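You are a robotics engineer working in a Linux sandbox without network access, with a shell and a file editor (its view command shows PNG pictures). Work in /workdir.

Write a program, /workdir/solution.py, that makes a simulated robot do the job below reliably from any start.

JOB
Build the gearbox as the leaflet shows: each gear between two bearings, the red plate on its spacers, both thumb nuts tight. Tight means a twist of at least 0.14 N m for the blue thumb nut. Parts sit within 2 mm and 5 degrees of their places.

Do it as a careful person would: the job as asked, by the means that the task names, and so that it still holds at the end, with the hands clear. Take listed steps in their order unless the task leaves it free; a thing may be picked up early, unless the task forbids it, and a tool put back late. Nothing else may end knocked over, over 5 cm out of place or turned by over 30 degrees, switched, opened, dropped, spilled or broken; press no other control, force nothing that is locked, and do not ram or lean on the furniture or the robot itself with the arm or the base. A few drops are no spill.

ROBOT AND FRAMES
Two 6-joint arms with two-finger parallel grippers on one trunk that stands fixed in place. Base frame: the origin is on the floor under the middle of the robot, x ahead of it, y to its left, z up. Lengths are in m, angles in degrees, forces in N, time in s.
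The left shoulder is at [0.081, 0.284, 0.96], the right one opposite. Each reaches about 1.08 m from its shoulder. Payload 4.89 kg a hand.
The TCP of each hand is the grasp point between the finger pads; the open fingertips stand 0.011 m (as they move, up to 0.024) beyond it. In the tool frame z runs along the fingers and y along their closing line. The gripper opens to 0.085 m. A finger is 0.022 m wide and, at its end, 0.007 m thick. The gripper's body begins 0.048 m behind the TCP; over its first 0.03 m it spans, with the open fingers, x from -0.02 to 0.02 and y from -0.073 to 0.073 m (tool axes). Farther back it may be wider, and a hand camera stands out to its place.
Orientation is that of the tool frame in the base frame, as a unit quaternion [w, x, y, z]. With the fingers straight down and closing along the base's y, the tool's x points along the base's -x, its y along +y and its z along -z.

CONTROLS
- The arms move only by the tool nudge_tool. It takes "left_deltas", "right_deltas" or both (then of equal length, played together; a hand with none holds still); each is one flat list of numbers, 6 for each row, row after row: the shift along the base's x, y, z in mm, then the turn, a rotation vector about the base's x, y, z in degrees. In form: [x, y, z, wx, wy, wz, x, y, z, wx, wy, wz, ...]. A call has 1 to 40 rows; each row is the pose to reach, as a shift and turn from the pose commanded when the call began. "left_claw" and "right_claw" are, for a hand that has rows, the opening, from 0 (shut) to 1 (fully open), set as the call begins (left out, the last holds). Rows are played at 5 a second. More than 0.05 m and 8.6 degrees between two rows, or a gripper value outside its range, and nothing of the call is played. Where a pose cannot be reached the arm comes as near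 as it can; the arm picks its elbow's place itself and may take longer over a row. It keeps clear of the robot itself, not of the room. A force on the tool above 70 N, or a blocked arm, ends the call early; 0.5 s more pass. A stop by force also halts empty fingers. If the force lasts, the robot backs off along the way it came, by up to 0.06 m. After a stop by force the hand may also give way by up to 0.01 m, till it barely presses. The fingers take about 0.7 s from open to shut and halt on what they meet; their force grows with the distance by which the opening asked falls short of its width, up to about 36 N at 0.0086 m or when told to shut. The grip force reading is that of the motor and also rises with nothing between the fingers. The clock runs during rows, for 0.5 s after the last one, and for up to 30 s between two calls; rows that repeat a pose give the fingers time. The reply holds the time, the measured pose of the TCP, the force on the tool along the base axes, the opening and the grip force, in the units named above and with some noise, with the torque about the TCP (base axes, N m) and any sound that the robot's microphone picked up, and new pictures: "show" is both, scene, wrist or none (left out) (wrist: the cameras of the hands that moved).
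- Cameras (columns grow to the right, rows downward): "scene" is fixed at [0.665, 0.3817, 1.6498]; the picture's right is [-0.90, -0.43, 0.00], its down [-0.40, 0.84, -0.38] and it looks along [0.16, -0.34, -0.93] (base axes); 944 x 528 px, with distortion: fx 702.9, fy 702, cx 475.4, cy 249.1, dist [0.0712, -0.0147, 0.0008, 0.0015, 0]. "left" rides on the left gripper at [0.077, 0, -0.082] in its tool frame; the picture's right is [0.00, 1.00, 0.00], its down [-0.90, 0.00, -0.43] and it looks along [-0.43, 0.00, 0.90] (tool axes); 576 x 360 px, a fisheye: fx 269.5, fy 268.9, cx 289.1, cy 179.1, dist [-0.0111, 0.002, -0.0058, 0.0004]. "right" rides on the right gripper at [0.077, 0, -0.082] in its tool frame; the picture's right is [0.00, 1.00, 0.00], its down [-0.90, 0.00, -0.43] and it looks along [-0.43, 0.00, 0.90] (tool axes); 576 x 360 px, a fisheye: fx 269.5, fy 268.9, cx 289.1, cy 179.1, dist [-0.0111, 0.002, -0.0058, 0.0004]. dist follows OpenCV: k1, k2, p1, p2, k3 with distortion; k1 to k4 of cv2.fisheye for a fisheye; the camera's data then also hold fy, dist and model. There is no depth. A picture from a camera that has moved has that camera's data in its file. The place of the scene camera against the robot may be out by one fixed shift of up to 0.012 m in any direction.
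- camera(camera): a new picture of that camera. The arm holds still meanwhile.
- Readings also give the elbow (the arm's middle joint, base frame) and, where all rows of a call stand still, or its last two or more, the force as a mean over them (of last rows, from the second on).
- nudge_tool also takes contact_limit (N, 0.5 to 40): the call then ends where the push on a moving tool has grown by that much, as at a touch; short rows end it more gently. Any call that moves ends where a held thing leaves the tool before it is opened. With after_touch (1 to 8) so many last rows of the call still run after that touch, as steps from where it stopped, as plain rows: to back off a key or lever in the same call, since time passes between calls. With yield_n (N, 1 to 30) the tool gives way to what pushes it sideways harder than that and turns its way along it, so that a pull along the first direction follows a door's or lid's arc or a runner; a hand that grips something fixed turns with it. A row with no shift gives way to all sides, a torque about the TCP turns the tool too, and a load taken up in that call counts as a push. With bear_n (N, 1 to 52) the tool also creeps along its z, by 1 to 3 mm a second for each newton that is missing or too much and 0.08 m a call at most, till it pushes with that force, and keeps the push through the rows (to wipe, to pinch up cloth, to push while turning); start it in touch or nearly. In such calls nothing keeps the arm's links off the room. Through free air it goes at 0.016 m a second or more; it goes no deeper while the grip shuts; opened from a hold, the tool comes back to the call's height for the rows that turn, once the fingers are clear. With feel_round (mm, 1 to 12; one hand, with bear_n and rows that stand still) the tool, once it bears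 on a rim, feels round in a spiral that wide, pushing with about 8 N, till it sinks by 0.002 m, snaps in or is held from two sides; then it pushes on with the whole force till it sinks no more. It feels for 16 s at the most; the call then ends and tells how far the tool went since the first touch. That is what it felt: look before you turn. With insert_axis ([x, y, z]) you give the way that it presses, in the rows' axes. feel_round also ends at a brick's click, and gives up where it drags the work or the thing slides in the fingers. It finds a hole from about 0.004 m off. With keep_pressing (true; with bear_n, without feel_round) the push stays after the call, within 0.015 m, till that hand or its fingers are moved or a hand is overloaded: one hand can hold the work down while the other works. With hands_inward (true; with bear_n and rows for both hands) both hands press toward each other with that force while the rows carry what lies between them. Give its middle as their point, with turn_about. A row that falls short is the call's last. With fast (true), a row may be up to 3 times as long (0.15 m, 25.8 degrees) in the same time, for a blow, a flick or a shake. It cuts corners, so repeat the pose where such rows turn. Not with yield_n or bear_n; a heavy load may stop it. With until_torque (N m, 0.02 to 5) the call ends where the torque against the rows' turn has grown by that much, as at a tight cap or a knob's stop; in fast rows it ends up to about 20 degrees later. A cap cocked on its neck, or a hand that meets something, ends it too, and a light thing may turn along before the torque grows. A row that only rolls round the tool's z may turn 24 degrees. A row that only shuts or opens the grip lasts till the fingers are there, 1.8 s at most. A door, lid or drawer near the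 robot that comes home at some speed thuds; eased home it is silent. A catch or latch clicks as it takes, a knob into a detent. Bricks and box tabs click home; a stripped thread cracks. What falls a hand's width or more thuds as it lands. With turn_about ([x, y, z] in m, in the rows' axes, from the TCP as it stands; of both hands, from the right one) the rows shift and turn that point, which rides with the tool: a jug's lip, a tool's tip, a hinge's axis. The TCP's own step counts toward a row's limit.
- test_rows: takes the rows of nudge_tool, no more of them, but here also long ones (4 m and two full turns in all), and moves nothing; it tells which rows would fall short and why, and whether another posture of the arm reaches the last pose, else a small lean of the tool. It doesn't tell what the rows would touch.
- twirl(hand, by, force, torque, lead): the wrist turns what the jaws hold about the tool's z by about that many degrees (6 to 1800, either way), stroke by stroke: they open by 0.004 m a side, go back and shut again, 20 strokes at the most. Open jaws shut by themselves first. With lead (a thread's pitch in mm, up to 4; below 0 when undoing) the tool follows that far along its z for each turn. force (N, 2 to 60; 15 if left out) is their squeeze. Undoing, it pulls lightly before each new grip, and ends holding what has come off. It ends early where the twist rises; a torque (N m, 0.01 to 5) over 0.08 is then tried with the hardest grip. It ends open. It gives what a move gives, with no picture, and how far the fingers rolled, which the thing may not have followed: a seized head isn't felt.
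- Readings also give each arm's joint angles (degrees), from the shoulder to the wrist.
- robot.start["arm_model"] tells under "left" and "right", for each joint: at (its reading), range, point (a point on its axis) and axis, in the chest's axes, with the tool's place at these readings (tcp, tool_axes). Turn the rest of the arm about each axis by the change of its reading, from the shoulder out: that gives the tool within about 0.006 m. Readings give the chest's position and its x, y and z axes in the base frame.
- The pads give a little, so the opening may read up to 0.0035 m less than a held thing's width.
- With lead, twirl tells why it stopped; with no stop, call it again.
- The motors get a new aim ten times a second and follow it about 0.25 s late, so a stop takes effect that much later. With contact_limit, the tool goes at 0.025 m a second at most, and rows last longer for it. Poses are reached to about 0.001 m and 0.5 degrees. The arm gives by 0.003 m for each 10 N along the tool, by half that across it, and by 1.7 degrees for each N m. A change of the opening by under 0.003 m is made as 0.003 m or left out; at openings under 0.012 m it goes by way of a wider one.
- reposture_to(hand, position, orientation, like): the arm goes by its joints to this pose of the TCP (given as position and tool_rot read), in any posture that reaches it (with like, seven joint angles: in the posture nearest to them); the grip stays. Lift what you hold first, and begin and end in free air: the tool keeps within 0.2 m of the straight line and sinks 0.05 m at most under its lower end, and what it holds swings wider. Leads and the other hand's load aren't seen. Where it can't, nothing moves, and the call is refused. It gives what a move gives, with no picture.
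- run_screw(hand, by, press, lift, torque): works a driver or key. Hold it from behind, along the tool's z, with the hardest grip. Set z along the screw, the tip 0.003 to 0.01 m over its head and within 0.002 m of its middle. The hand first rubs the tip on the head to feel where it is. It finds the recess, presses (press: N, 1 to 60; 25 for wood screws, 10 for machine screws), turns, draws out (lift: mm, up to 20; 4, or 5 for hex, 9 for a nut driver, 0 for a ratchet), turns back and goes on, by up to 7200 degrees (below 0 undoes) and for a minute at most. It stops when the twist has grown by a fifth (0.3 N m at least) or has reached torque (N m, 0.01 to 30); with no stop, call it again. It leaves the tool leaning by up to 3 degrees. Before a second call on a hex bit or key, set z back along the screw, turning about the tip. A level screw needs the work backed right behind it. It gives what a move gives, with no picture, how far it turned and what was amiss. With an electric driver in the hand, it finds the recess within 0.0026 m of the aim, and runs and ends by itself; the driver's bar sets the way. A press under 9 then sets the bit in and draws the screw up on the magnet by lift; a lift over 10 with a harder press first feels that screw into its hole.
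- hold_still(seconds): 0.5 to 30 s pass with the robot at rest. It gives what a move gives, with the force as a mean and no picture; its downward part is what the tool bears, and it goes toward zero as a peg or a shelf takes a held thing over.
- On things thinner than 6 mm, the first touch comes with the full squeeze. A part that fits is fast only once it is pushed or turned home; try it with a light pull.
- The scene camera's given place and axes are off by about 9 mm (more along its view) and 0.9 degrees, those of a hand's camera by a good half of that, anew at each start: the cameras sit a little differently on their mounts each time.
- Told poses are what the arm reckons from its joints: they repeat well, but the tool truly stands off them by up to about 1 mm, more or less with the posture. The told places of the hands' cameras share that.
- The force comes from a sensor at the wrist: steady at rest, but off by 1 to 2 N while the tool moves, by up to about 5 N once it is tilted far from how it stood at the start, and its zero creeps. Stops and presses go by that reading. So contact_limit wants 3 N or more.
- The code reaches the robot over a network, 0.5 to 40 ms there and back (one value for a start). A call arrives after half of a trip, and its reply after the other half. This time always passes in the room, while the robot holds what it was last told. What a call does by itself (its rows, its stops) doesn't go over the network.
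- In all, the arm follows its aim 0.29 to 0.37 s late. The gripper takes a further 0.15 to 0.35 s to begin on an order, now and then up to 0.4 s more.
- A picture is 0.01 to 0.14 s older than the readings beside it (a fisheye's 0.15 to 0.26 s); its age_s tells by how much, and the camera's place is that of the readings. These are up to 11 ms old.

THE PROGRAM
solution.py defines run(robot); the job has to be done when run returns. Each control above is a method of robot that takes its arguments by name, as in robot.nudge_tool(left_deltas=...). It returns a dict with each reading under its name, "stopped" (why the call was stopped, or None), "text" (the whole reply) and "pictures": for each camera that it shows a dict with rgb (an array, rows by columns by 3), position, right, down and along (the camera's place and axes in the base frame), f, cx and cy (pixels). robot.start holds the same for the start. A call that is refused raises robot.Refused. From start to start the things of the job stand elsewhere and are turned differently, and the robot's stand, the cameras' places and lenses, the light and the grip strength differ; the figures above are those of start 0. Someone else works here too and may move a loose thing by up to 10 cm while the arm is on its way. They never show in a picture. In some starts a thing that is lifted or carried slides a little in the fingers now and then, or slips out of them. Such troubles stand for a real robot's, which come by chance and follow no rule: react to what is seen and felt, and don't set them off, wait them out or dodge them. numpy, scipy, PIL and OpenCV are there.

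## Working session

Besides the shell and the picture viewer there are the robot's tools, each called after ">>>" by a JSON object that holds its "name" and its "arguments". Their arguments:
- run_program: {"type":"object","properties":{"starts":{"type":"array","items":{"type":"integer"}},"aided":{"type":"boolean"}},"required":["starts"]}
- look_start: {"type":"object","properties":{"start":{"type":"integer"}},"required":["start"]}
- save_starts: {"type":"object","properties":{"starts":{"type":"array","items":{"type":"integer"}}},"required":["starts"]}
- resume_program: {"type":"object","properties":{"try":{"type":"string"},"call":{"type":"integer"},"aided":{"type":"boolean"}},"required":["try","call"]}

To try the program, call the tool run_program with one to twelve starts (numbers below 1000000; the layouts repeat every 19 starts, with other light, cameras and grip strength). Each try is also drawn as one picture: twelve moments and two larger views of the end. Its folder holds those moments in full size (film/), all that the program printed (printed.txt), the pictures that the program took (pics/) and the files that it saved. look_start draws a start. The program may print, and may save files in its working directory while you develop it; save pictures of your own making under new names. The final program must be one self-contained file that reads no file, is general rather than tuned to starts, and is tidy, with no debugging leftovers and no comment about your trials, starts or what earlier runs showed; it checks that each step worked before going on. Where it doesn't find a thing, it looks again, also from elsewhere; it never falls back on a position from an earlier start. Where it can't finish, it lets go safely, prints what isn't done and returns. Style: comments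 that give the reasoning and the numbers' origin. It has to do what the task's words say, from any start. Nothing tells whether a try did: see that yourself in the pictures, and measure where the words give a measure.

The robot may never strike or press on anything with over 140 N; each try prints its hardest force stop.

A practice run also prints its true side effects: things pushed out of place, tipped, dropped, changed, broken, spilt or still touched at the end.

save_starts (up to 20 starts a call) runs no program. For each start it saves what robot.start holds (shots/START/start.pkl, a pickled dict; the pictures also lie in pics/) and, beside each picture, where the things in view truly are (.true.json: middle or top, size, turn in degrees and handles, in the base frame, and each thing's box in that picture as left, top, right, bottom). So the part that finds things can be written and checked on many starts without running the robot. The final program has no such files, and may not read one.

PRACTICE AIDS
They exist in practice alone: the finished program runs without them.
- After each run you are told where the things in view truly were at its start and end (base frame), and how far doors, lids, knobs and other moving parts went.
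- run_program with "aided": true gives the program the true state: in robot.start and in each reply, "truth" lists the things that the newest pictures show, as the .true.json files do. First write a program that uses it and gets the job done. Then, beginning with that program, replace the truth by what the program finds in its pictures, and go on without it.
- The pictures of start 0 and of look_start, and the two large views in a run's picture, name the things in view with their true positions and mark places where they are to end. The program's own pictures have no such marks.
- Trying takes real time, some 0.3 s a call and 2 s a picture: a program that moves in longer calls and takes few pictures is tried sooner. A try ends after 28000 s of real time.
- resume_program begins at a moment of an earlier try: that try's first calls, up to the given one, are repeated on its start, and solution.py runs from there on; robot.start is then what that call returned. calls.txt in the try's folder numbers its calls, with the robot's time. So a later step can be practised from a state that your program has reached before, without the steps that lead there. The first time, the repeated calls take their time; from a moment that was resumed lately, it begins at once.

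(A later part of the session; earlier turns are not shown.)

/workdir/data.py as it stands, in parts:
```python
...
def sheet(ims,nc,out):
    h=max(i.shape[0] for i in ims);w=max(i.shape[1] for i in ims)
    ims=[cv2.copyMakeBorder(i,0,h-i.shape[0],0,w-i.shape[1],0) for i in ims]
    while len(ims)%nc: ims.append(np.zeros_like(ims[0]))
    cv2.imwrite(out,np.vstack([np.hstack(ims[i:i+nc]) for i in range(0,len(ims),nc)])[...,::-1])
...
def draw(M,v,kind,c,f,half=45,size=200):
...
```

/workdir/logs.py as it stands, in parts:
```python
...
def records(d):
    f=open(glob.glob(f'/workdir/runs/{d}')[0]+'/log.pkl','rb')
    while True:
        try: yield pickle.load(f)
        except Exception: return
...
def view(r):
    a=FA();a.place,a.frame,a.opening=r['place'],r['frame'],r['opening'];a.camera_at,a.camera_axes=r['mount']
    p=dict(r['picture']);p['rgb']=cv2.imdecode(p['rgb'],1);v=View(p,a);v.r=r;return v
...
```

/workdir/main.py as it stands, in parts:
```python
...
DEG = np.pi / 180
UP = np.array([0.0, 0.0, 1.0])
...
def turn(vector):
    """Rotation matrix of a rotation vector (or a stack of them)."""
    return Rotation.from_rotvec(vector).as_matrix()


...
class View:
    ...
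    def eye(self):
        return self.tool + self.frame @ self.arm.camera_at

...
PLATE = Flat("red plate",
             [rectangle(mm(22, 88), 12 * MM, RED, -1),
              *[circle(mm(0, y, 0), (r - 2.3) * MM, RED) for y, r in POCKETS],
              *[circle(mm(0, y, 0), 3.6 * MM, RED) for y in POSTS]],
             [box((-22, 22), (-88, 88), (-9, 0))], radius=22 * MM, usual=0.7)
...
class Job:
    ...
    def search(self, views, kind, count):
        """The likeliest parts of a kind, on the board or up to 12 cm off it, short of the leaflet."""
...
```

View /workdir/runs/013_start18/film.png

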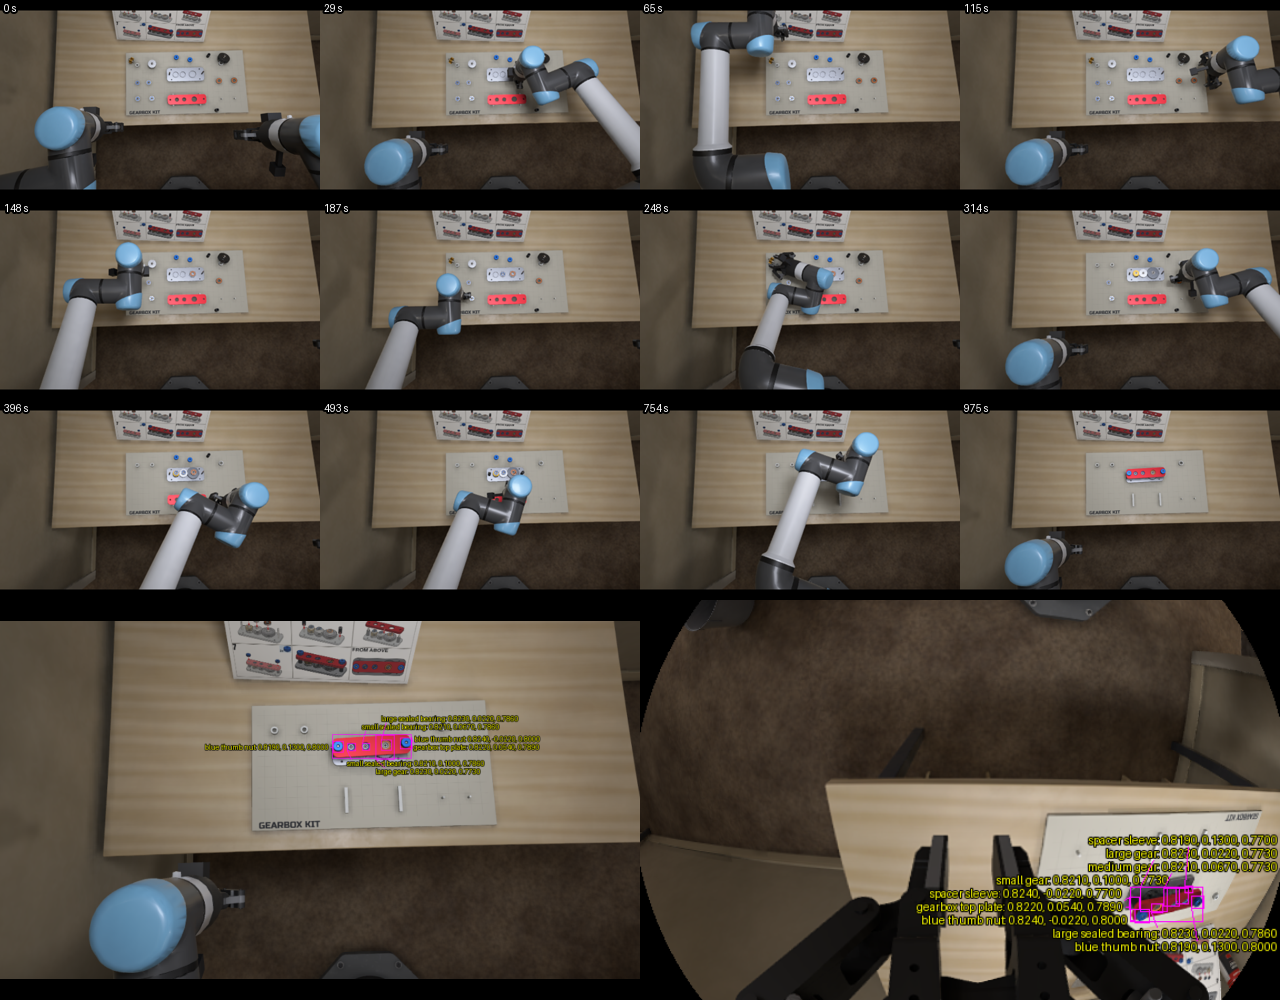

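```bash
cd /workdir && grep -n -i "70\|force" runs/013_start4/calls.txt | grep -i "stop" | cut -c1-400 | head; echo; head -3 runs/013_start4/calls.txt | cut -c1-600; echo; for s in 4 18; do grep -n "call" runs/013_start$s/events.txt | cut -c1-300| grep -v rolled; done; ls runs/013_start4 runs/013_start4/film
```

```text
1 1.7 s nudge_tool
2 4.0 s nudge_tool
3 8.4 s nudge_tool

3:17 54   call left ['stopped in row 10 (left hand): the force on the tool passed its limit at 70 N (the readings are from after the stop); the commanded pose is now the measured one'] [0.798  0.0453 0.7796] 
3:17 54   call left ['stopped in row 10 (left hand): the force on the tool passed its limit at 70 N (the readings are from after the stop); the commanded pose is now the measured one'] [0.7987 0.0954 0.7793] 
runs/013_start4:
calls.txt
events.txt
film
film.png
log.pkl
pics
printed.txt
solution.py

runs/013_start4/film:
00_0s.png
01_29s.png
02_59s.png
03_121s.png
04_153s.png
05_204s.png
06_256s.png
07_323s.png
08_400s.png
09_553s.png
10_718s.png
11_1043s.png
```

```bash
cd /workdir && for s in 4 7 3 5 10; do echo == $s; grep -B5 -A4 "PRINT trouble" runs/013_start$s/events.txt | cut -c1-330 | grep -v "rolled" | head -24; done
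```

```text
== 4
38 128  base [-0.07 -0.05] [823.92   0.89] yaw 0.05 
40 133  feel 0.6 lat [ 0.3 -0.9] [-0.3, 0.9, 0.9] 
43 138  base [0.15 0.33] [824.07   1.22] yaw 0.11 
43 138 home large bearing -32.5 4 True err [-0.9  1.7 -0.7] tilt 0
45 144 inspect right small bearing [713.9 160.8 751.3] tilt 0.0 moved [-0.1  0.   0.4] err [-1.1  0.8 -0.7] tilt 0
50 154 PRINT trouble: the fingers did not close on the small bearing
65 185 survey red plate [704.   1. 763.] 0; small gear [889. 208. 760.] 44; large bearing [ 790. -211.  751.] 0; thumb nut [908. -39. 756.] 0; thumb nut [907.  41. 756.] 0; small bearing [786. 112. 751.] 0; small bearing [789. 226. 751.] 0; small bearing [783. 154. 751.] 0; small bearing [714. 226. 751.] 0; large gear [ 874. -16
67 208 inspect left small bearing [789.  225.8 751.3] tilt 0.0 moved [0.3 0.1 0.4] err [-1.   0.8 -0.7] tilt 0
71 216 pick left lean 0 cost 1.0 True gap 0.022
72 220  held [-0.  0. -0.] 0.1 q 1.02/1.02 err [-0.4  0.2 -0.9] tilt 1
--
262 824  base [ 1.15 -0.73] [824.47  -3.62] yaw -0.92 
264 827  feel 6.4 lat [-0.1  0.1] [-0.3, 0.6, 0.6] 
272 904  base [0.31 3.32] [824.78  -0.31] yaw -1.95 
274 910  feel -10.2 lat [-0.4  0.1] [0.2, 0.0, -0.3] NO TOUCH
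277 915 PRINT trouble: the left hand met something on its way
280 919  base [0.97 3.84] [825.75   3.54] yaw -2.07 
282 922  feel 3.6 lat [ 0.4 -0.3] [-0.1, 0.0, 0.9] 
289 996  base [-0.38  0.74] [825.37   4.28] yaw -1.71 
== 7
174 457  feel 48.9 lat [-0.8  0.7] [1.9, 2.1, 1.1] 
176 460  feel 48.3 lat [ 0.2 -0.3] [2.0, 1.7, 1.6] 
178 463  feel 49.4 lat [0.6 0. ] [3.3, 1.5, 1.6] 
180 466  feel 49.3 lat [-0.1  0.4] [3.3, 1.6, 2.1] 
182 468  feel 49.6 lat [-0.3 -0.1] [3.4, 2.3, 2.3] 
182 468 PRINT trouble: the spacer did not go in
186 483  feel -0.1 lat [0.1 0.1] [2.0, -2.6, 3.0] 
201 514 survey red plate [704.  -0. 763.] 0; thumb nut [908. -40. 756.] 0; thumb nut [907.  40. 756.] 0; spacer [688. 140. 763.] 0
204 532 inspect left spacer [687.4 139.9 761.9] tilt 0.0 moved [-0.3 -0.4 -1.3] err [-0.6 -0.1 -0.1] tilt 0
208 540 pick left lean 0 cost 3.2 True gap 0.0136
--
279 824  base [-0.91 -1.05] [820.66  -6.36] yaw -1.62 
281 827  feel 6.6 lat [ 0.2 -0.1] [0.6, -2.1, 0.2] 
289 902  base [1.7 3.9] [822.36  -2.46] yaw -0.94 
291 908  feel -10.0 lat [ 0.3 -0.2] [0.8, -1.9, 0.1] NO TOUCH
294 912 PRINT trouble: the left hand met something on its way
297 916  base [-0.31  3.84] [822.05   1.38] yaw -1.22 
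299 919  feel 3.9 lat [-0.4 -0.5] [0.7, -1.1, 0.8] 
306 991  base [-0.37  0.67] [821.67   2.05] yaw -1.24 
== 3
63 192  held [0.1 0.  0. ] -0.6 q 0.72/0.71 err [ 0.4 -1.2  0.3] tilt 0
63 192  base [0.1  0.42] [825.35  -0.41] yaw -0.18 
65 197  feel 0.4 lat [0.1 0.2] [-0.1, -0.1, 2.0] 
68 202  base [-0.22  0.1 ] [825.13  -0.31] yaw -0.33 
68 202 home small bearing 45.75 4 True err [ 0.4 -0.6 -0.3] tilt 0
70 207 PRINT trouble: the medium gear is not where it was seen
85 238 survey red plate [705.  -1. 764.] 0; small gear [875. 224. 767.] 0; large bearing [ 790. -226.  752.] 0; thumb nut [908. -41. 757.] 0; thumb nut [908.  39. 756.] 0; small bearing [791. 224. 752.] 0; small bearing [716. 224. 751.] 0; large gear [ 868. -192.  764.] 26; spacer [ 669. -209.  762.] 0; spacer [ 742. -143.  762.
88 272 inspect left medium gear [837.6 119.1 763.1] tilt 34.5 moved [ 0.1  0.3 -0.3] err [ 0.6 -0.9  0.1] tilt 34
93 286 pick left lean -30 cost 5.8 True gap 0.0367
94 290  held [-0.1  0.  -0.1] -1.5 q 0.38/0.36 err [ 0.  -0.4  0.5] tilt 1
== 5
114 320  base [-0.1  -0.19] [825.26 -50.23] yaw -0.27 
116 325  feel -0.5 lat [-0.  0.] [0.1, 0.4, 1.8] 
119 330  base [-0.11 -0.02] [825.15 -50.25] yaw -0.23 
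119 330 home large bearing -32.5 30 True err [ 0.   0.2 -0.2] tilt 0
122 340 inspect left small bearing [790.6 175.  751.8] tilt 0.0 moved [ 0.6 -0.5 -0.6] err [ 0.6 -0.  -0.2] tilt 0
127 350 PRINT trouble: the fingers did not close on the small bearing
142 382 survey red plate [705. -50. 764.] 0; thumb nut [909. -90. 756.] 0; thumb nut [909. -10. 756.] 0; small bearing [839. 153. 751.] 0; small bearing [804.  91. 751.] 0; spacer [ 692. -301.  762.] 0; spacer [ 880. -281.  762.] 0
145 399 inspect left small bearing [840.1 153.4 751.8] tilt 0.0 moved [0.6 0.3 0.7] err [ 1.1  0.4 -0.2] tilt 0
149 408 pick left lean 0 cost 1.2 True gap 0.0216
150 412  held [0.1 0.  0.1] -1.0 q 0.96/0.95 err [ 0.3 -0.3 -0. ] tilt 0
== 10
51 165  base [-0.45  0.24] [825.31   0.08] yaw -0.37 
53 170  feel 0.2 lat [0.5 0.1] [0.8, -0.3, 0.6] 
56 175  base [ 0.26 -0.45] [825.56  -0.37] yaw -0.41 
56 175 home small bearing 12.9 4 True err [ 0.7 -0.5  0.2] tilt 0
59 186 inspect left small bearing [796.2 146.9 752.2] tilt 0.0 moved [-0.1 -0.3  0.6] err [ 0.2 -0.1  0.2] tilt 0
64 195 PRINT trouble: the fingers did not close on the small bearing
79 226 survey red plate [706.   0. 763.] 0; small gear [875. 225. 766.] 0; large bearing [ 790. -225.  752.] 0; thumb nut [912. -25. 755.] 0; thumb nut [895.  26. 756.] 0; small bearing [831. 229. 752.] 0; small bearing [712. 207. 753.] 0; small bearing [789. 225. 752.] 0; large gear [ 875. -171.  767.] 0; spacer [651. -54. 762.
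82 252 inspect left small bearing [713.2 206.8 752.2] tilt 0.0 moved [ 1.2  0.1 -0.4] err [ 0.2 -0.2  0.2] tilt 0
86 260 pick left lean 0 cost 1.0 True gap 0.0211
87 264  held [ 0.2 -0.   0.1] -0.0 q 0.90/0.88 err [-0.4 -0.9 -0.2] tilt 1
--
104 308  base [ 0.2  -0.27] [825.67  -0.47] yaw 0.39 
104 308 home medium gear 12.9 17 True err [ 0.6 -0.6  0.2] tilt 0
106 314 inspect left small gear [875.4 224.4 767. ] tilt 0.0 moved [ 0.8 -1.   1.2] err [ 0.4 -0.6 -0. ] tilt 0
110 322 pick left lean 0 cost 1.2 True gap 0.0267
111 325   call left ['stopped in row 10 (left hand): the held thing left the tool; the commanded pose is now the measured one'] [0.8476 0.1262 0.855 ] 
111 325 PRINT trouble: the left arm was stopped: stopped in row 10 (left hand): the held thing left the tool; the commanded pose is now the measured one
116 333 home small gear 45.75 17 False err [ 0.4 32.3  0.2] tilt 0
129 362 survey red plate [706.  -0. 762.] 0; small gear [857. 162. 765.] 0; large bearing [ 790. -225.  752.] 0; thumb nut [895.  26. 757.] 0; thumb nut [913. -25. 756.] 0; small bearing [790. 226. 753.] 0; small bearing [832. 230. 753.] 0; large gear [ 875. -171.  767.] 0; spacer [906. 118. 762.] 0; spacer [651. -55. 760.] 0
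132 388 inspect left small gear [857.  161.2 764.2] tilt 0.0 moved [-0.4 -1.2 -0.6] err [0.  0.2 0.2] tilt 0
136 396 pick left lean -5 cost 1.8 True gap 0.0267
```

```bash
cd /workdir && sed -n 1,22p runs/013_start4/calls.txt; head -6 runs/013_start4/events.txt | cut -c1-250;  for s in 1 2 3 5 7 10 18; do head -5 runs/013_start$s/events.txt | grep feel; done
cat > solution.py <<'EOF'
import numpy as np
def run(robot):
    print(robot.start['text'][:900])
    def mv(rows,**k):
        r=robot.nudge_tool(left_deltas=[float(x) for z in rows for x in (0,0,z,0,0,0)],**k)
        print(r['t'],r['left_position'],r['left_ft_force'],r['left_finger_gap'],r['stopped']);return r
    z0=robot.start['left_position'][2]
    for n in (10,10,9,18,18,36):
        r=mv(np.linspace(0,-18,n+1)[1:],contact_limit=6)
        d=(z0-r['left_position'][2])*1000
        mv([d/2,d,d])
EOF
```

```text
1 1.7 s nudge_tool
2 4.0 s nudge_tool
3 8.4 s nudge_tool
4 12.6 s nudge_tool
5 16.9 s nudge_tool
6 19.0 s nudge_tool
7 22.3 s nudge_tool
8 24.4 s nudge_tool
9 25.5 s nudge_tool
10 29.2 s nudge_tool
11 32.9 s nudge_tool
12 37.2 s nudge_tool
13 41.4 s nudge_tool
14 46.8 s nudge_tool
15 47.9 s nudge_tool
16 51.2 s nudge_tool
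17 53.6 s nudge_tool
18 54.7 s nudge_tool
19 59.2 s nudge_tool
20 61.2 s nudge_tool
21 63.2 s nudge_tool
22 65.4 s nudge_tool
8 24  feel -0.1 lat [-0.3  0.1] [0.1, 1.3, 0.8] 
9 26 cal right [823.99   0.94 755.3 ] yaw 0.10 [ 75.    4.6 -84.4]
17 54   call left ['stopped in row 10 (left hand): the force on the tool passed its limit at 70 N (the readings are from after the stop); the commanded pose is now the measured one'] [0.798  0.0453 0.7796] 
17 54  feel -0.0 lat [ 0.4 -0.1] [-0.4, 0.8, 2.7] 
18 55 cal left [824.83   0.53 755.8 ] yaw 0.24 [ 79.6   3.  -82.9]
31 85 survey red plate [704.   1. 763.] 0; small gear [889. 208. 760.] 47; large bearing [ 789. -154.  752.] 0; large bearing [ 790. -211.  751.] 0; thumb nut [907. -39. 756.] 0; thumb nut [908.  41. 756.] 0; small bearing [714. 161. 751.] 0; small b
9 28  feel -0.2 lat [-0.7 -0.3] [0.5, -1.3, 0.9] 
17 52  feel 0.2 lat [ 0.9 -0.5] [-0.3, 0.2, 0.5] 
9 29  feel -1.9 lat [-0.  0.] [-0.2, -0.3, 0.5] 
17 54  feel -0.1 lat [ 0.5 -0.3] [0.3, -0.2, 0.5] 
9 28  feel 0.6 lat [-0.2  0.3] [-0.4, -0.4, 0.6] 
17 52  feel -0.1 lat [ 0.4 -0.3] [-0.2, 0.0, 2.4] 
9 29  feel -0.1 lat [ 0.3 -0.3] [-0.5, 0.3, 1.7] 
17 54  feel -1.2 lat [-0.4 -0.6] [-0.5, -0.1, 1.2] 
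8 24  feel 0.4 lat [0.4 0.1] [-1.0, 0.2, 0.8] 
16 49  feel 0.2 lat [-0.2  0.1] [0.7, -0.7, 1.2] 
9 29  feel -0.0 lat [ 0.6 -0.1] [0.2, 0.5, 0.8] 
18 57  feel -0.1 lat [ 0.4 -0.6] [0.0, -0.3, -0.4] 
9 28  feel 0.1 lat [ 0.1 -0.5] [-0.1, 0.2, 1.5] 
17 54  feel -2.5 lat [ 0.8 -0. ] [0.2, -0.1, 1.4] 
```

>>> {"name": "resume_program", "arguments": {"try": "013_start4", "call": 16}}

```text
start 4: the program ran to its end; ended at 78 s after 12 calls; force stops 2, the hardest at 70 N; side effects: none; picture: runs/014_start4/film.png
truly, at the start (base frame, m): small sealed bearing middle [0.79, 0.225, 0.752], turned -90.0 degrees; small sealed bearing middle [0.784, 0.153, 0.752], turned -128.0 degrees; small gear middle [0.89, 0.207, 0.761], turned -39.0 degrees; small sealed bearing middle [0.715, 0.225, 0.752], turned -90.0 degrees; small sealed bearing middle [0.715, 0.16, 0.752], turned -90.0 degrees; medium gear middle [0.875, 0.155, 0.767], turned -90.0 degrees; large sealed bearing middle [0.79, -0.155, 0.752], turned -90.0 degrees; large sealed bearing middle [0.791, -0.212, 0.752], turned -168.0 degrees; large gear middle [0.875, -0.17, 0.767], turned -90.0 degrees; gearbox top plate middle [0.705, 0.0, 0.76], turned -90.0 degrees; spacer sleeve middle [0.688, -0.295, 0.746], turned 178.0 degrees; spacer sleeve middle [0.722, -0.118, 0.762], turned 117.0 degrees; blue thumb nut middle [0.908, 0.04, 0.755], turned -90.0 degrees; blue thumb nut middle [0.908, -0.04, 0.755], turned -90.0 degrees; gearbox kit board middle [0.79, 0.0, 0.751], turned -90.0 degrees; gearbox base plate middle [0.825, 0.0, 0.777], turned -90.0 degrees
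truly, at the end (base frame, m): small sealed bearing middle [0.79, 0.225, 0.752], turned -90.0 degrees; small sealed bearing middle [0.784, 0.153, 0.752], turned -128.0 degrees; small gear middle [0.89, 0.207, 0.761], turned -39.0 degrees; small sealed bearing middle [0.715, 0.225, 0.752], turned -90.0 degrees; small sealed bearing middle [0.715, 0.16, 0.752], turned -90.0 degrees; medium gear middle [0.875, 0.155, 0.767], turned -90.0 degrees; large sealed bearing middle [0.79, -0.155, 0.752], turned -90.0 degrees; large sealed bearing middle [0.791, -0.212, 0.752], turned -168.0 degrees; large gear middle [0.875, -0.17, 0.767], turned -90.0 degrees; gearbox top plate middle [0.705, 0.0, 0.76], turned -90.0 degrees; spacer sleeve middle [0.688, -0.295, 0.746], turned 178.0 degrees; spacer sleeve middle [0.722, -0.118, 0.762], turned 117.0 degrees; blue thumb nut middle [0.908, 0.04, 0.755], turned -90.0 degrees; blue thumb nut middle [0.908, -0.04, 0.755], turned -90.0 degrees; gearbox base plate middle [0.825, 0.0, 0.777], turned -90.0 degrees; gearbox kit board middle [0.79, 0.0, 0.751], turned -90.0 degrees
t: 51.2
left_position: [0.7982, 0.0452, 0.7878]
left_tool_rot: [-0.001, 0.707, 0.707, -0.002]
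left_ft_force: [0.5, 0.4, 0.2]
left_wrist_torque: [-0.05, 0.05, 0.03]
left_finger_gap: 0.0
left_grip_force: 16.4
left_joint angles: [17.6, 57.5, 0.0, 56.2, 113.6, 89.8, -72.5]
left_elbow: [0.3999, 0.305, 1.1881]
right_position: [0.5198, -0.3502, 1.0296]
right_tool_rot: [0.001, 0.002, 1.0, 0.001]
right_ft_force: [-0.7, 0.4, 0.3]
right_wrist_torque: [-0.05, -0.1, 0.0]
right_finger_gap: 0.0
right_grip_force: 18.4
right_joint angles: [-8.1, -4.2, 0.0, 110.8, 106.7, 89.9, -7.9]
right_elbow: [0.0309, -0.4089, 1.3841]
left joints allow a turn about the tool's z of: [100.0, -240.0]
chest position: [-0.0002, -0.0001, 0.9601]
chest axes: [[1.0, 0.0, 0.0], [0.0, 1.0, 0.0], [0.0, 0.0, 1.0]]
53.7 [0.7978, 0.0454, 0.7796] [0.2, 0.3, 0.4] 0.0 stopped in row 10 (left hand): the force on the tool changed by as much as was asked; the commanded pose now lies on the row's line, as far along as the tool got
55.0 [0.798, 0.0452, 0.788] [0.4, 0.3, -0.8] 0.0 None
57.6 [0.7991, 0.0448, 0.7796] [1.0, 0.5, 1.0] 0.0 stopped in row 10 (left hand): the force on the tool passed its limit at 70 N (the readings are from after the stop); the commanded pose is now the measured one
58.9 [0.799, 0.0449, 0.7871] [0.0, 0.0, -0.4] 0.0 None
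61.1 [0.7999, 0.0445, 0.7797] [0.7, 0.2, 1.7] 0.0 stopped in row 9 (left hand): the force on the tool passed its limit at 70 N (the readings are from after the stop); the commanded pose is now the measured one
62.5 [0.7995, 0.0448, 0.7869] [0.3, 0.3, -0.4] 0.0 None
65.6 [0.8002, 0.0449, 0.7799] [0.1, -0.3, 0.0] 0.0 stopped in row 13 (left hand): the force on the tool changed by as much as was asked; the commanded pose now lies on the row's line, as far along as the tool got
66.9 [0.7998, 0.045, 0.7867] [-0.1, 0.3, 0.2] 0.0 None
70.2 [0.8, 0.0448, 0.7799] [0.8, 0.4, 1.3] 0.0 stopped in row 14 (left hand): the force on the tool changed by as much as was asked; the commanded pose now lies on the row's line, as far along as the tool got
71.5 [0.7994, 0.0449, 0.7872] [0.3, 0.0, -0.3] 0.0 None
77.0 [0.7995, 0.0448, 0.7797] [0.5, 0.5, 0.8] 0.0 stopped in row 25 (left hand): the force on the tool changed by as much as was asked; the commanded pose now lies on the row's line, as far along as the tool got
78.3 [0.7995, 0.0448, 0.7878] [0.3, 0.4, -0.5] 0.0 None
```

```bash
cd /workdir && cat > solution.py <<'EOF'
import numpy as np
def run(robot):
    def mv(rows,**k):
        r=robot.nudge_tool(left_deltas=[float(x) for z in rows for x in (0,0,z,0,0,0)],**k)
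        print(r['t'],r['left_position'],r['left_ft_force'],r['left_finger_gap'],r['stopped']);return r
    mv([-3,-6,-6,-6])
    for i in range(10):
        r=mv([-1,-1,-1,-1])
        if r['stopped']: break
    mv([4,8,8])
EOF
cat logs.py
```

```text
import pickle,glob,json,numpy as np,cv2
import main as M
from main import *
from data import sheet,draw,kind_of
KINDS={k.name:k for k in(SMALL_BEARING,LARGE_BEARING,SMALL_GEAR,MEDIUM_GEAR,LARGE_GEAR,SPACER,NUT,PLATE,BASE,BOARD)}
def records(d):
    f=open(glob.glob(f'/workdir/runs/{d}')[0]+'/log.pkl','rb')
    while True:
        try: yield pickle.load(f)
        except Exception: return
class FA: pass
def view(r):
    a=FA();a.place,a.frame,a.opening=r['place'],r['frame'],r['opening'];a.camera_at,a.camera_axes=r['mount']
    p=dict(r['picture']);p['rgb']=cv2.imdecode(p['rgb'],1);v=View(p,a);v.r=r;return v
def thing(t): return Thing(KINDS[t[0]],t[1],t[2])
def job_at(r):
    j=Job.__new__(Job);j.base=thing(r['base']);j.board=thing(r['board']);j.placed=[STEPS[i] for i in r['placed']];j.doubts=[];j.loose=[thing(t) for t in r['loose']];return j
def first_survey(d):
    out=[]
    for r in records(d):
        if r['tag']=='survey': out.append(r)
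        elif out: break
    return out[:12]
def truth_of(rs):
    T={}
    for r in rs:
        for t in r['truth'] or []: T[(t['name'],tuple(t['centre']))]=t
    return list(T.values())
def start_truth(d):
    k=int(d.split('start')[1])%19;T={}
    for f in glob.glob(f'/workdir/shots/{k}/pics/*.true.json'):
        for t in json.load(open(f))['things']: T[(t['name'],tuple(t['centre']))]=t
    return list(T.values())
```

>>> {"name": "resume_program", "arguments": {"try": "013_start4", "call": 16}}

```text
start 4: the program ran to its end; ended at 63 s after 8 calls; force stops 1, the hardest at 70 N; side effects: none; picture: runs/015_start4/film.png
truly, at the start (base frame, m): small sealed bearing middle [0.79, 0.225, 0.752], turned -90.0 degrees; small sealed bearing middle [0.784, 0.153, 0.752], turned -128.0 degrees; small gear middle [0.89, 0.207, 0.761], turned -39.0 degrees; small sealed bearing middle [0.715, 0.225, 0.752], turned -90.0 degrees; small sealed bearing middle [0.715, 0.16, 0.752], turned -90.0 degrees; medium gear middle [0.875, 0.155, 0.767], turned -90.0 degrees; large sealed bearing middle [0.79, -0.155, 0.752], turned -90.0 degrees; large sealed bearing middle [0.791, -0.212, 0.752], turned -168.0 degrees; large gear middle [0.875, -0.17, 0.767], turned -90.0 degrees; gearbox top plate middle [0.705, 0.0, 0.76], turned -90.0 degrees; spacer sleeve middle [0.688, -0.295, 0.746], turned 178.0 degrees; spacer sleeve middle [0.722, -0.118, 0.762], turned 117.0 degrees; blue thumb nut middle [0.908, 0.04, 0.755], turned -90.0 degrees; blue thumb nut middle [0.908, -0.04, 0.755], turned -90.0 degrees; gearbox kit board middle [0.79, 0.0, 0.751], turned -90.0 degrees; gearbox base plate middle [0.825, 0.0, 0.777], turned -90.0 degrees
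truly, at the end (base frame, m): small sealed bearing middle [0.79, 0.225, 0.752], turned -90.0 degrees; small sealed bearing middle [0.784, 0.153, 0.752], turned -128.0 degrees; small gear middle [0.89, 0.207, 0.761], turned -39.0 degrees; small sealed bearing middle [0.715, 0.225, 0.752], turned -90.0 degrees; small sealed bearing middle [0.715, 0.16, 0.752], turned -90.0 degrees; medium gear middle [0.875, 0.155, 0.767], turned -90.0 degrees; large sealed bearing middle [0.79, -0.155, 0.752], turned -90.0 degrees; large sealed bearing middle [0.791, -0.212, 0.752], turned -168.0 degrees; large gear middle [0.875, -0.17, 0.767], turned -90.0 degrees; gearbox top plate middle [0.705, 0.0, 0.76], turned -90.0 degrees; spacer sleeve middle [0.688, -0.295, 0.746], turned 178.0 degrees; spacer sleeve middle [0.722, -0.118, 0.762], turned 117.0 degrees; blue thumb nut middle [0.908, 0.04, 0.755], turned -90.0 degrees; blue thumb nut middle [0.908, -0.04, 0.755], turned -90.0 degrees; gearbox base plate middle [0.825, 0.0, 0.777], turned -90.0 degrees; gearbox kit board middle [0.79, 0.0, 0.751], turned -90.0 degrees
52.7 [0.7979, 0.0454, 0.7822] [0.6, 0.6, -0.1] 0.0 None
54.2 [0.7981, 0.0453, 0.7813] [0.3, 0.5, -0.2] 0.0 None
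55.7 [0.7981, 0.0454, 0.7804] [0.2, 0.7, -0.6] 0.0 None
57.2 [0.798, 0.0454, 0.78] [0.0, 0.4, 0.1] 0.0 None
58.8 [0.7979, 0.0455, 0.7796] [-11.4, 6.0, 36.8] 0.0 None
60.3 [0.7971, 0.0454, 0.7799] [-6.0, 1.2, 18.7] 0.0 None
61.7 [0.7974, 0.0453, 0.78] [0.9, -0.6, 0.6] 0.0 stopped in row 4 (left hand): the force on the tool passed its limit at 70 N (the readings are from after the stop); the commanded pose is now the measured one
63.0 [0.7982, 0.0454, 0.7871] [-0.1, 0.5, -0.8] 0.0 None
```

```bash
cd /workdir && cat > solution.py <<'EOF'
import numpy as np
def run(robot):
    def mv(rows,**k):
        r=robot.nudge_tool(left_deltas=[float(x) for z in rows for x in (0,0,z,0,0,0)],**k)
        print('mv',r['t'],r['left_position'],r['left_ft_force'],r['left_finger_gap'],(r['stopped'] or '')[:80]);return r
    mv([-3,-7,-7,-7])
    for i in range(9):
        r=mv([-.5])
        for j in range(3):
            h=robot.hold_still(seconds=0.5);print('   ',h['left_position'],h['left_ft_force'],h['left_wrist_torque'],h['stopped'])
        if r['stopped']: break
    mv([4,8,8])
EOF
```

```text
(no output)
```

>>> {"name": "resume_program", "arguments": {"try": "013_start4", "call": 16}}

```text
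start 4: the program ran to its end; ended at 90 s after 38 calls; force stops 0; side effects: none; picture: runs/016_start4/film.png
truly, at the start (base frame, m): small sealed bearing middle [0.79, 0.225, 0.752], turned -90.0 degrees; small sealed bearing middle [0.784, 0.153, 0.752], turned -128.0 degrees; small gear middle [0.89, 0.207, 0.761], turned -39.0 degrees; small sealed bearing middle [0.715, 0.225, 0.752], turned -90.0 degrees; small sealed bearing middle [0.715, 0.16, 0.752], turned -90.0 degrees; medium gear middle [0.875, 0.155, 0.767], turned -90.0 degrees; large sealed bearing middle [0.79, -0.155, 0.752], turned -90.0 degrees; large sealed bearing middle [0.791, -0.212, 0.752], turned -168.0 degrees; large gear middle [0.875, -0.17, 0.767], turned -90.0 degrees; gearbox top plate middle [0.705, 0.0, 0.76], turned -90.0 degrees; spacer sleeve middle [0.688, -0.295, 0.746], turned 178.0 degrees; spacer sleeve middle [0.722, -0.118, 0.762], turned 117.0 degrees; blue thumb nut middle [0.908, 0.04, 0.755], turned -90.0 degrees; blue thumb nut middle [0.908, -0.04, 0.755], turned -90.0 degrees; gearbox kit board middle [0.79, 0.0, 0.751], turned -90.0 degrees; gearbox base plate middle [0.825, 0.0, 0.777], turned -90.0 degrees
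truly, at the end (base frame, m): small sealed bearing middle [0.79, 0.225, 0.752], turned -90.0 degrees; small sealed bearing middle [0.784, 0.153, 0.752], turned -128.0 degrees; small gear middle [0.89, 0.207, 0.761], turned -39.0 degrees; small sealed bearing middle [0.715, 0.225, 0.752], turned -90.0 degrees; small sealed bearing middle [0.715, 0.16, 0.752], turned -90.0 degrees; medium gear middle [0.875, 0.155, 0.767], turned -90.0 degrees; large sealed bearing middle [0.79, -0.155, 0.752], turned -90.0 degrees; large sealed bearing middle [0.791, -0.212, 0.752], turned -168.0 degrees; large gear middle [0.875, -0.17, 0.767], turned -90.0 degrees; gearbox top plate middle [0.705, 0.0, 0.76], turned -90.0 degrees; spacer sleeve middle [0.688, -0.295, 0.746], turned 178.0 degrees; spacer sleeve middle [0.722, -0.118, 0.762], turned 117.0 degrees; blue thumb nut middle [0.908, 0.04, 0.755], turned -90.0 degrees; blue thumb nut middle [0.908, -0.04, 0.755], turned -90.0 degrees; gearbox kit board middle [0.79, 0.0, 0.751], turned -90.0 degrees; gearbox base plate middle [0.825, 0.0, 0.777], turned -90.0 degrees
mv 52.7 [0.798, 0.0454, 0.7811] [0.4, 0.5, -0.4] 0.0 
mv 53.6 [0.7982, 0.0452, 0.7803] [1.0, 0.3, -0.1] 0.0 
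    [0.7982, 0.0453, 0.7802] [0.9, 0.1, 0.1] [-0.01, 0.12, 0.03] None
    [0.7982, 0.0452, 0.7803] [1.0, 0.3, 0.1] [-0.03, 0.12, 0.02] None
    [0.7982, 0.0453, 0.7803] [0.9, 0.4, 0.1] [-0.04, 0.12, 0.02] None
mv 57.6 [0.7982, 0.0453, 0.7803] [0.7, 0.2, -0.2] 0.0 
    [0.7982, 0.0453, 0.7803] [1.1, 0.2, 0.1] [-0.01, 0.16, 0.01] None
    [0.7982, 0.0453, 0.7803] [1.1, 0.3, 0.2] [-0.02, 0.14, 0.02] None
    [0.7982, 0.0453, 0.7803] [1.1, 0.1, -0.1] [-0.01, 0.15, 0.02] None
mv 61.5 [0.798, 0.0454, 0.7798] [0.5, 0.3, 1.5] 0.0 
    [0.798, 0.0454, 0.7798] [-0.1, 0.4, 0.9] [-0.05, -0.04, 0.02] None
    [0.7978, 0.0454, 0.7799] [0.1, 0.5, -0.5] [-0.09, 0.0, 0.01] None
    [0.798, 0.0455, 0.7798] [-0.4, 0.7, 2.9] [-0.02, 0.05, 0.04] None
mv 65.5 [0.7979, 0.0455, 0.7798] [0.5, 0.4, 0.1] 0.0 
    [0.798, 0.0454, 0.7798] [0.0, 0.3, 1.7] [-0.05, 0.04, 0.01] None
    [0.798, 0.0454, 0.7798] [0.7, 0.2, 0.8] [-0.02, 0.05, 0.01] None
    [0.7977, 0.0455, 0.7799] [-0.4, 0.0, -0.1] [-0.01, -0.08, 0.02] None
mv 69.7 [0.7979, 0.0456, 0.7797] [0.1, 1.2, 1.7] 0.0 
    [0.798, 0.0455, 0.7797] [0.9, 0.3, 1.3] [-0.02, 0.16, 0.01] None
    [0.7979, 0.0455, 0.7798] [0.7, 0.3, 0.5] [-0.04, 0.06, 0.01] None
    [0.7977, 0.0455, 0.7797] [-0.2, 0.3, 0.5] [-0.02, 0.0, 0.01] None
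mv 73.6 [0.7979, 0.0454, 0.7797] [0.9, 0.0, 1.0] 0.0 
    [0.7979, 0.0455, 0.7797] [0.8, 0.0, 1.7] [0.04, 0.08, 0.02] None
    [0.7975, 0.0457, 0.7797] [-6.6, 1.6, 23.6] [0.26, -0.28, 0.05] None
    [0.7979, 0.0454, 0.7797] [1.3, 0.4, 1.9] [-0.02, 0.1, 0.02] None
mv 77.6 [0.7979, 0.0454, 0.7797] [-13.7, 4.4, 52.1] 0.0 
    [0.7979, 0.0455, 0.7797] [0.5, 0.2, 2.0] [0.01, 0.1, 0.01] None
    [0.7977, 0.0455, 0.7797] [0.8, 0.6, 1.2] [-0.11, 0.07, 0.03] None
    [0.7978, 0.0456, 0.7798] [1.1, 0.2, 2.2] [-0.02, 0.15, 0.0] None
mv 81.6 [0.7975, 0.0457, 0.7798] [-0.3, 0.3, 1.9] 0.0 
    [0.7978, 0.0455, 0.7797] [0.8, 1.0, 2.1] [-0.09, 0.08, 0.0] None
    [0.7981, 0.0453, 0.7797] [-5.5, 2.9, 27.2] [0.04, 0.11, 0.07] None
    [0.7972, 0.0456, 0.7799] [-1.1, 0.4, 0.9] [-0.03, -0.07, 0.02] None
mv 85.6 [0.7978, 0.0452, 0.7796] [-6.9, 1.3, 25.7] 0.0 
    [0.7977, 0.0454, 0.7796] [-11.2, 4.2, 37.5] [0.1, 0.09, 0.08] None
    [0.7979, 0.0452, 0.7797] [1.2, 0.2, 3.3] [-0.01, 0.13, 0.0] None
    [0.7975, 0.0455, 0.7796] [-8.6, 2.2, 36.9] [0.32, 0.2, 0.04] None
mv 90.0 [0.7976, 0.0455, 0.7845] [0.2, 0.1, -0.6] 0.0
```

```bash
cd /workdir && cat > solution.py <<'EOF'
import numpy as np,re
def run(robot):
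    def mv(rows,**k):
        return robot.nudge_tool(left_deltas=[float(x) for z in rows for x in (0,0,z,0,0,0)],**k)
    z0=robot.start['left_position'][2]
    for lim in (3,4,6):
      for st in (2,1,.5):
        out=[]
        for rep in range(4):
            r=mv(-st*np.arange(1,int(18/st)+1),contact_limit=lim)
            m=re.search(r'row (\d+)',r['stopped'] or '')
            out.append('%s%s z%.1f'%(m and int(m.group(1))*st-8,' F70' if '70 N' in (r['stopped'] or '') else '',r['left_position'][2]*1000-779.8))
            d=(z0-r['left_position'][2])*1000
            r=mv([d/2,d,d]);d=(z0-r['left_position'][2])*1000
        print(lim,st,out)
EOF
```

```text
(no output)
```

>>> {"name": "resume_program", "arguments": {"try": "013_start4", "call": 16}}

```text
start 4: the program ran to its end; ended at 234 s after 72 calls; force stops 6, the hardest at 70 N; side effects: none; picture: runs/017_start4/film.png
truly, at the start (base frame, m): small sealed bearing middle [0.79, 0.225, 0.752], turned -90.0 degrees; small sealed bearing middle [0.784, 0.153, 0.752], turned -128.0 degrees; small gear middle [0.89, 0.207, 0.761], turned -39.0 degrees; small sealed bearing middle [0.715, 0.225, 0.752], turned -90.0 degrees; small sealed bearing middle [0.715, 0.16, 0.752], turned -90.0 degrees; medium gear middle [0.875, 0.155, 0.767], turned -90.0 degrees; large sealed bearing middle [0.79, -0.155, 0.752], turned -90.0 degrees; large sealed bearing middle [0.791, -0.212, 0.752], turned -168.0 degrees; large gear middle [0.875, -0.17, 0.767], turned -90.0 degrees; gearbox top plate middle [0.705, 0.0, 0.76], turned -90.0 degrees; spacer sleeve middle [0.688, -0.295, 0.746], turned 178.0 degrees; spacer sleeve middle [0.722, -0.118, 0.762], turned 117.0 degrees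; blue thumb nut middle [0.908, 0.04, 0.755], turned -90.0 degrees; blue thumb nut middle [0.908, -0.04, 0.755], turned -90.0 degrees; gearbox kit board middle [0.79, 0.0, 0.751], turned -90.0 degrees; gearbox base plate middle [0.825, 0.0, 0.777], turned -90.0 degrees
truly, at the end (base frame, m): small sealed bearing middle [0.79, 0.225, 0.752], turned -90.0 degrees; small sealed bearing middle [0.784, 0.153, 0.752], turned -128.0 degrees; small gear middle [0.89, 0.207, 0.761], turned -39.0 degrees; small sealed bearing middle [0.715, 0.225, 0.752], turned -90.0 degrees; small sealed bearing middle [0.715, 0.16, 0.752], turned -90.0 degrees; medium gear middle [0.875, 0.155, 0.767], turned -90.0 degrees; large sealed bearing middle [0.79, -0.155, 0.752], turned -90.0 degrees; large sealed bearing middle [0.791, -0.212, 0.752], turned -168.0 degrees; large gear middle [0.875, -0.17, 0.767], turned -90.0 degrees; gearbox top plate middle [0.705, 0.0, 0.76], turned -90.0 degrees; spacer sleeve middle [0.688, -0.295, 0.746], turned 178.0 degrees; spacer sleeve middle [0.722, -0.118, 0.762], turned 117.0 degrees; blue thumb nut middle [0.908, 0.04, 0.755], turned -90.0 degrees; blue thumb nut middle [0.908, -0.04, 0.755], turned -90.0 degrees; gearbox base plate middle [0.825, 0.0, 0.777], turned -90.0 degrees; gearbox kit board middle [0.79, 0.0, 0.751], turned -90.0 degrees
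3 2 ['8 z-0.2', '10 F70 z-0.2', '10 z0.0', '8 z0.2']
3 1 ['6 z0.7', '4 z0.0', '6 z0.0', '6 z-0.2']
3 0.5 ['4.5 z-0.1', '3.5 z-0.1', '4.0 z-0.1', '4.0 z0.1']
4 2 ['10 z0.0', '8 z0.0', '10 F70 z-0.1', '10 F70 z-0.1']
4 1 ['5 z-0.1', '9 z0.0', '6 z-0.1', '8 F70 z-0.1']
4 0.5 ['4.0 z-0.1', '4.5 z-0.2', '6.0 F70 z-0.1', '6.5 z-0.1']
6 2 ['10 z0.0', '10 z-0.1', '10 F70 z-0.2', '10 z-0.1']
6 1 ['9 z0.0', '6 z0.0', '7 z-0.1', '7 z-0.2']
6 0.5 ['4.5 z-0.2', '4.5 z-0.2', '4.5 z-0.1', '4.0 z-0.2']
```

```bash
cd /workdir && export OMP_NUM_THREADS=1 OPENBLAS_NUM_THREADS=1 && grep -n "def sheet" -A12 data.py; grep -n "def draw" -A14 data.py
```

```text
19:def sheet(ims,nc,out):
20-    h=max(i.shape[0] for i in ims);w=max(i.shape[1] for i in ims)
21-    ims=[cv2.copyMakeBorder(i,0,h-i.shape[0],0,w-i.shape[1],0) for i in ims]
22-    while len(ims)%nc: ims.append(np.zeros_like(ims[0]))
23-    cv2.imwrite(out,np.vstack([np.hstack(ims[i:i+nc]) for i in range(0,len(ims),nc)])[...,::-1])
24-def kind_of(M,name):
25-    return {'small sealed bearing':M.SMALL_BEARING,'large sealed bearing':M.LARGE_BEARING,'small gear':M.SMALL_GEAR,'medium gear':M.MEDIUM_GEAR,'large gear':M.LARGE_GEAR,'spacer sleeve':M.SPACER,'blue thumb nut':M.NUT}.get(name)
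26-def draw(M,v,kind,c,f,half=45,size=200):
27-    p=M.Probe(v,kind,c,f);u=v.project(c)
28-    im=cv2.getRectSubPix(v.rgb,(2*half,2*half),(float(u[0]),float(u[1])));s=size/2/half
29-    im=np.uint8(255*(cv2.resize(im,(size,size),interpolation=cv2.INTER_CUBIC)/255.)**0.7)
30-    for q,a in zip(p.pixels,p.agreement(np.zeros(2))):
31-        x,y=(q-u+half)*s-0.5
26:def draw(M,v,kind,c,f,half=45,size=200):
27-    p=M.Probe(v,kind,c,f);u=v.project(c)
28-    im=cv2.getRectSubPix(v.rgb,(2*half,2*half),(float(u[0]),float(u[1])));s=size/2/half
29-    im=np.uint8(255*(cv2.resize(im,(size,size),interpolation=cv2.INTER_CUBIC)/255.)**0.7)
30-    for q,a in zip(p.pixels,p.agreement(np.zeros(2))):
31-        x,y=(q-u+half)*s-0.5
32-        cv2.circle(im,(int(x*16),int(y*16)),14,(0,255,0) if a>0.25 else (255,0,0),-1,cv2.LINE_AA,4)
33-    return im
```

```bash
cd /workdir; export OMP_NUM_THREADS=1 OPENBLAS_NUM_THREADS=1 && cat > t_plate.py <<'EOF'
from logs import *
import sys
ims=[]
for d in sys.argv[1:]:
    for r in records(d):
        if r['tag'] in('tighten',) or (r['tag'] in('fit','is_home') and len(r['placed'])>=12):
            v=view(r);T=[t for t in r['truth'] if 'top plate' in t['name']]
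            if not T: continue
            t=T[0];c=np.array(t['centre'])+[0,0,.0045];f=turn((t['turn']+90)*DEG*UP) if 'turn' in t else np.eye(3)
            ims.append(draw(M,v,PLATE,c,f,half=150,size=450))
print(t)
sheet(ims[:12],4,'v/plate.png')
EOF
python3 t_plate.py 013_start4
```

```text
{'name': 'gearbox top plate', 'centre': [0.826, 0.001, 0.789], 'size': [0.176, 0.044, 0.009], 'yaw': -92.0, 'tilt': 0, 'foot_top_z': [0.784, 0.793]}
```

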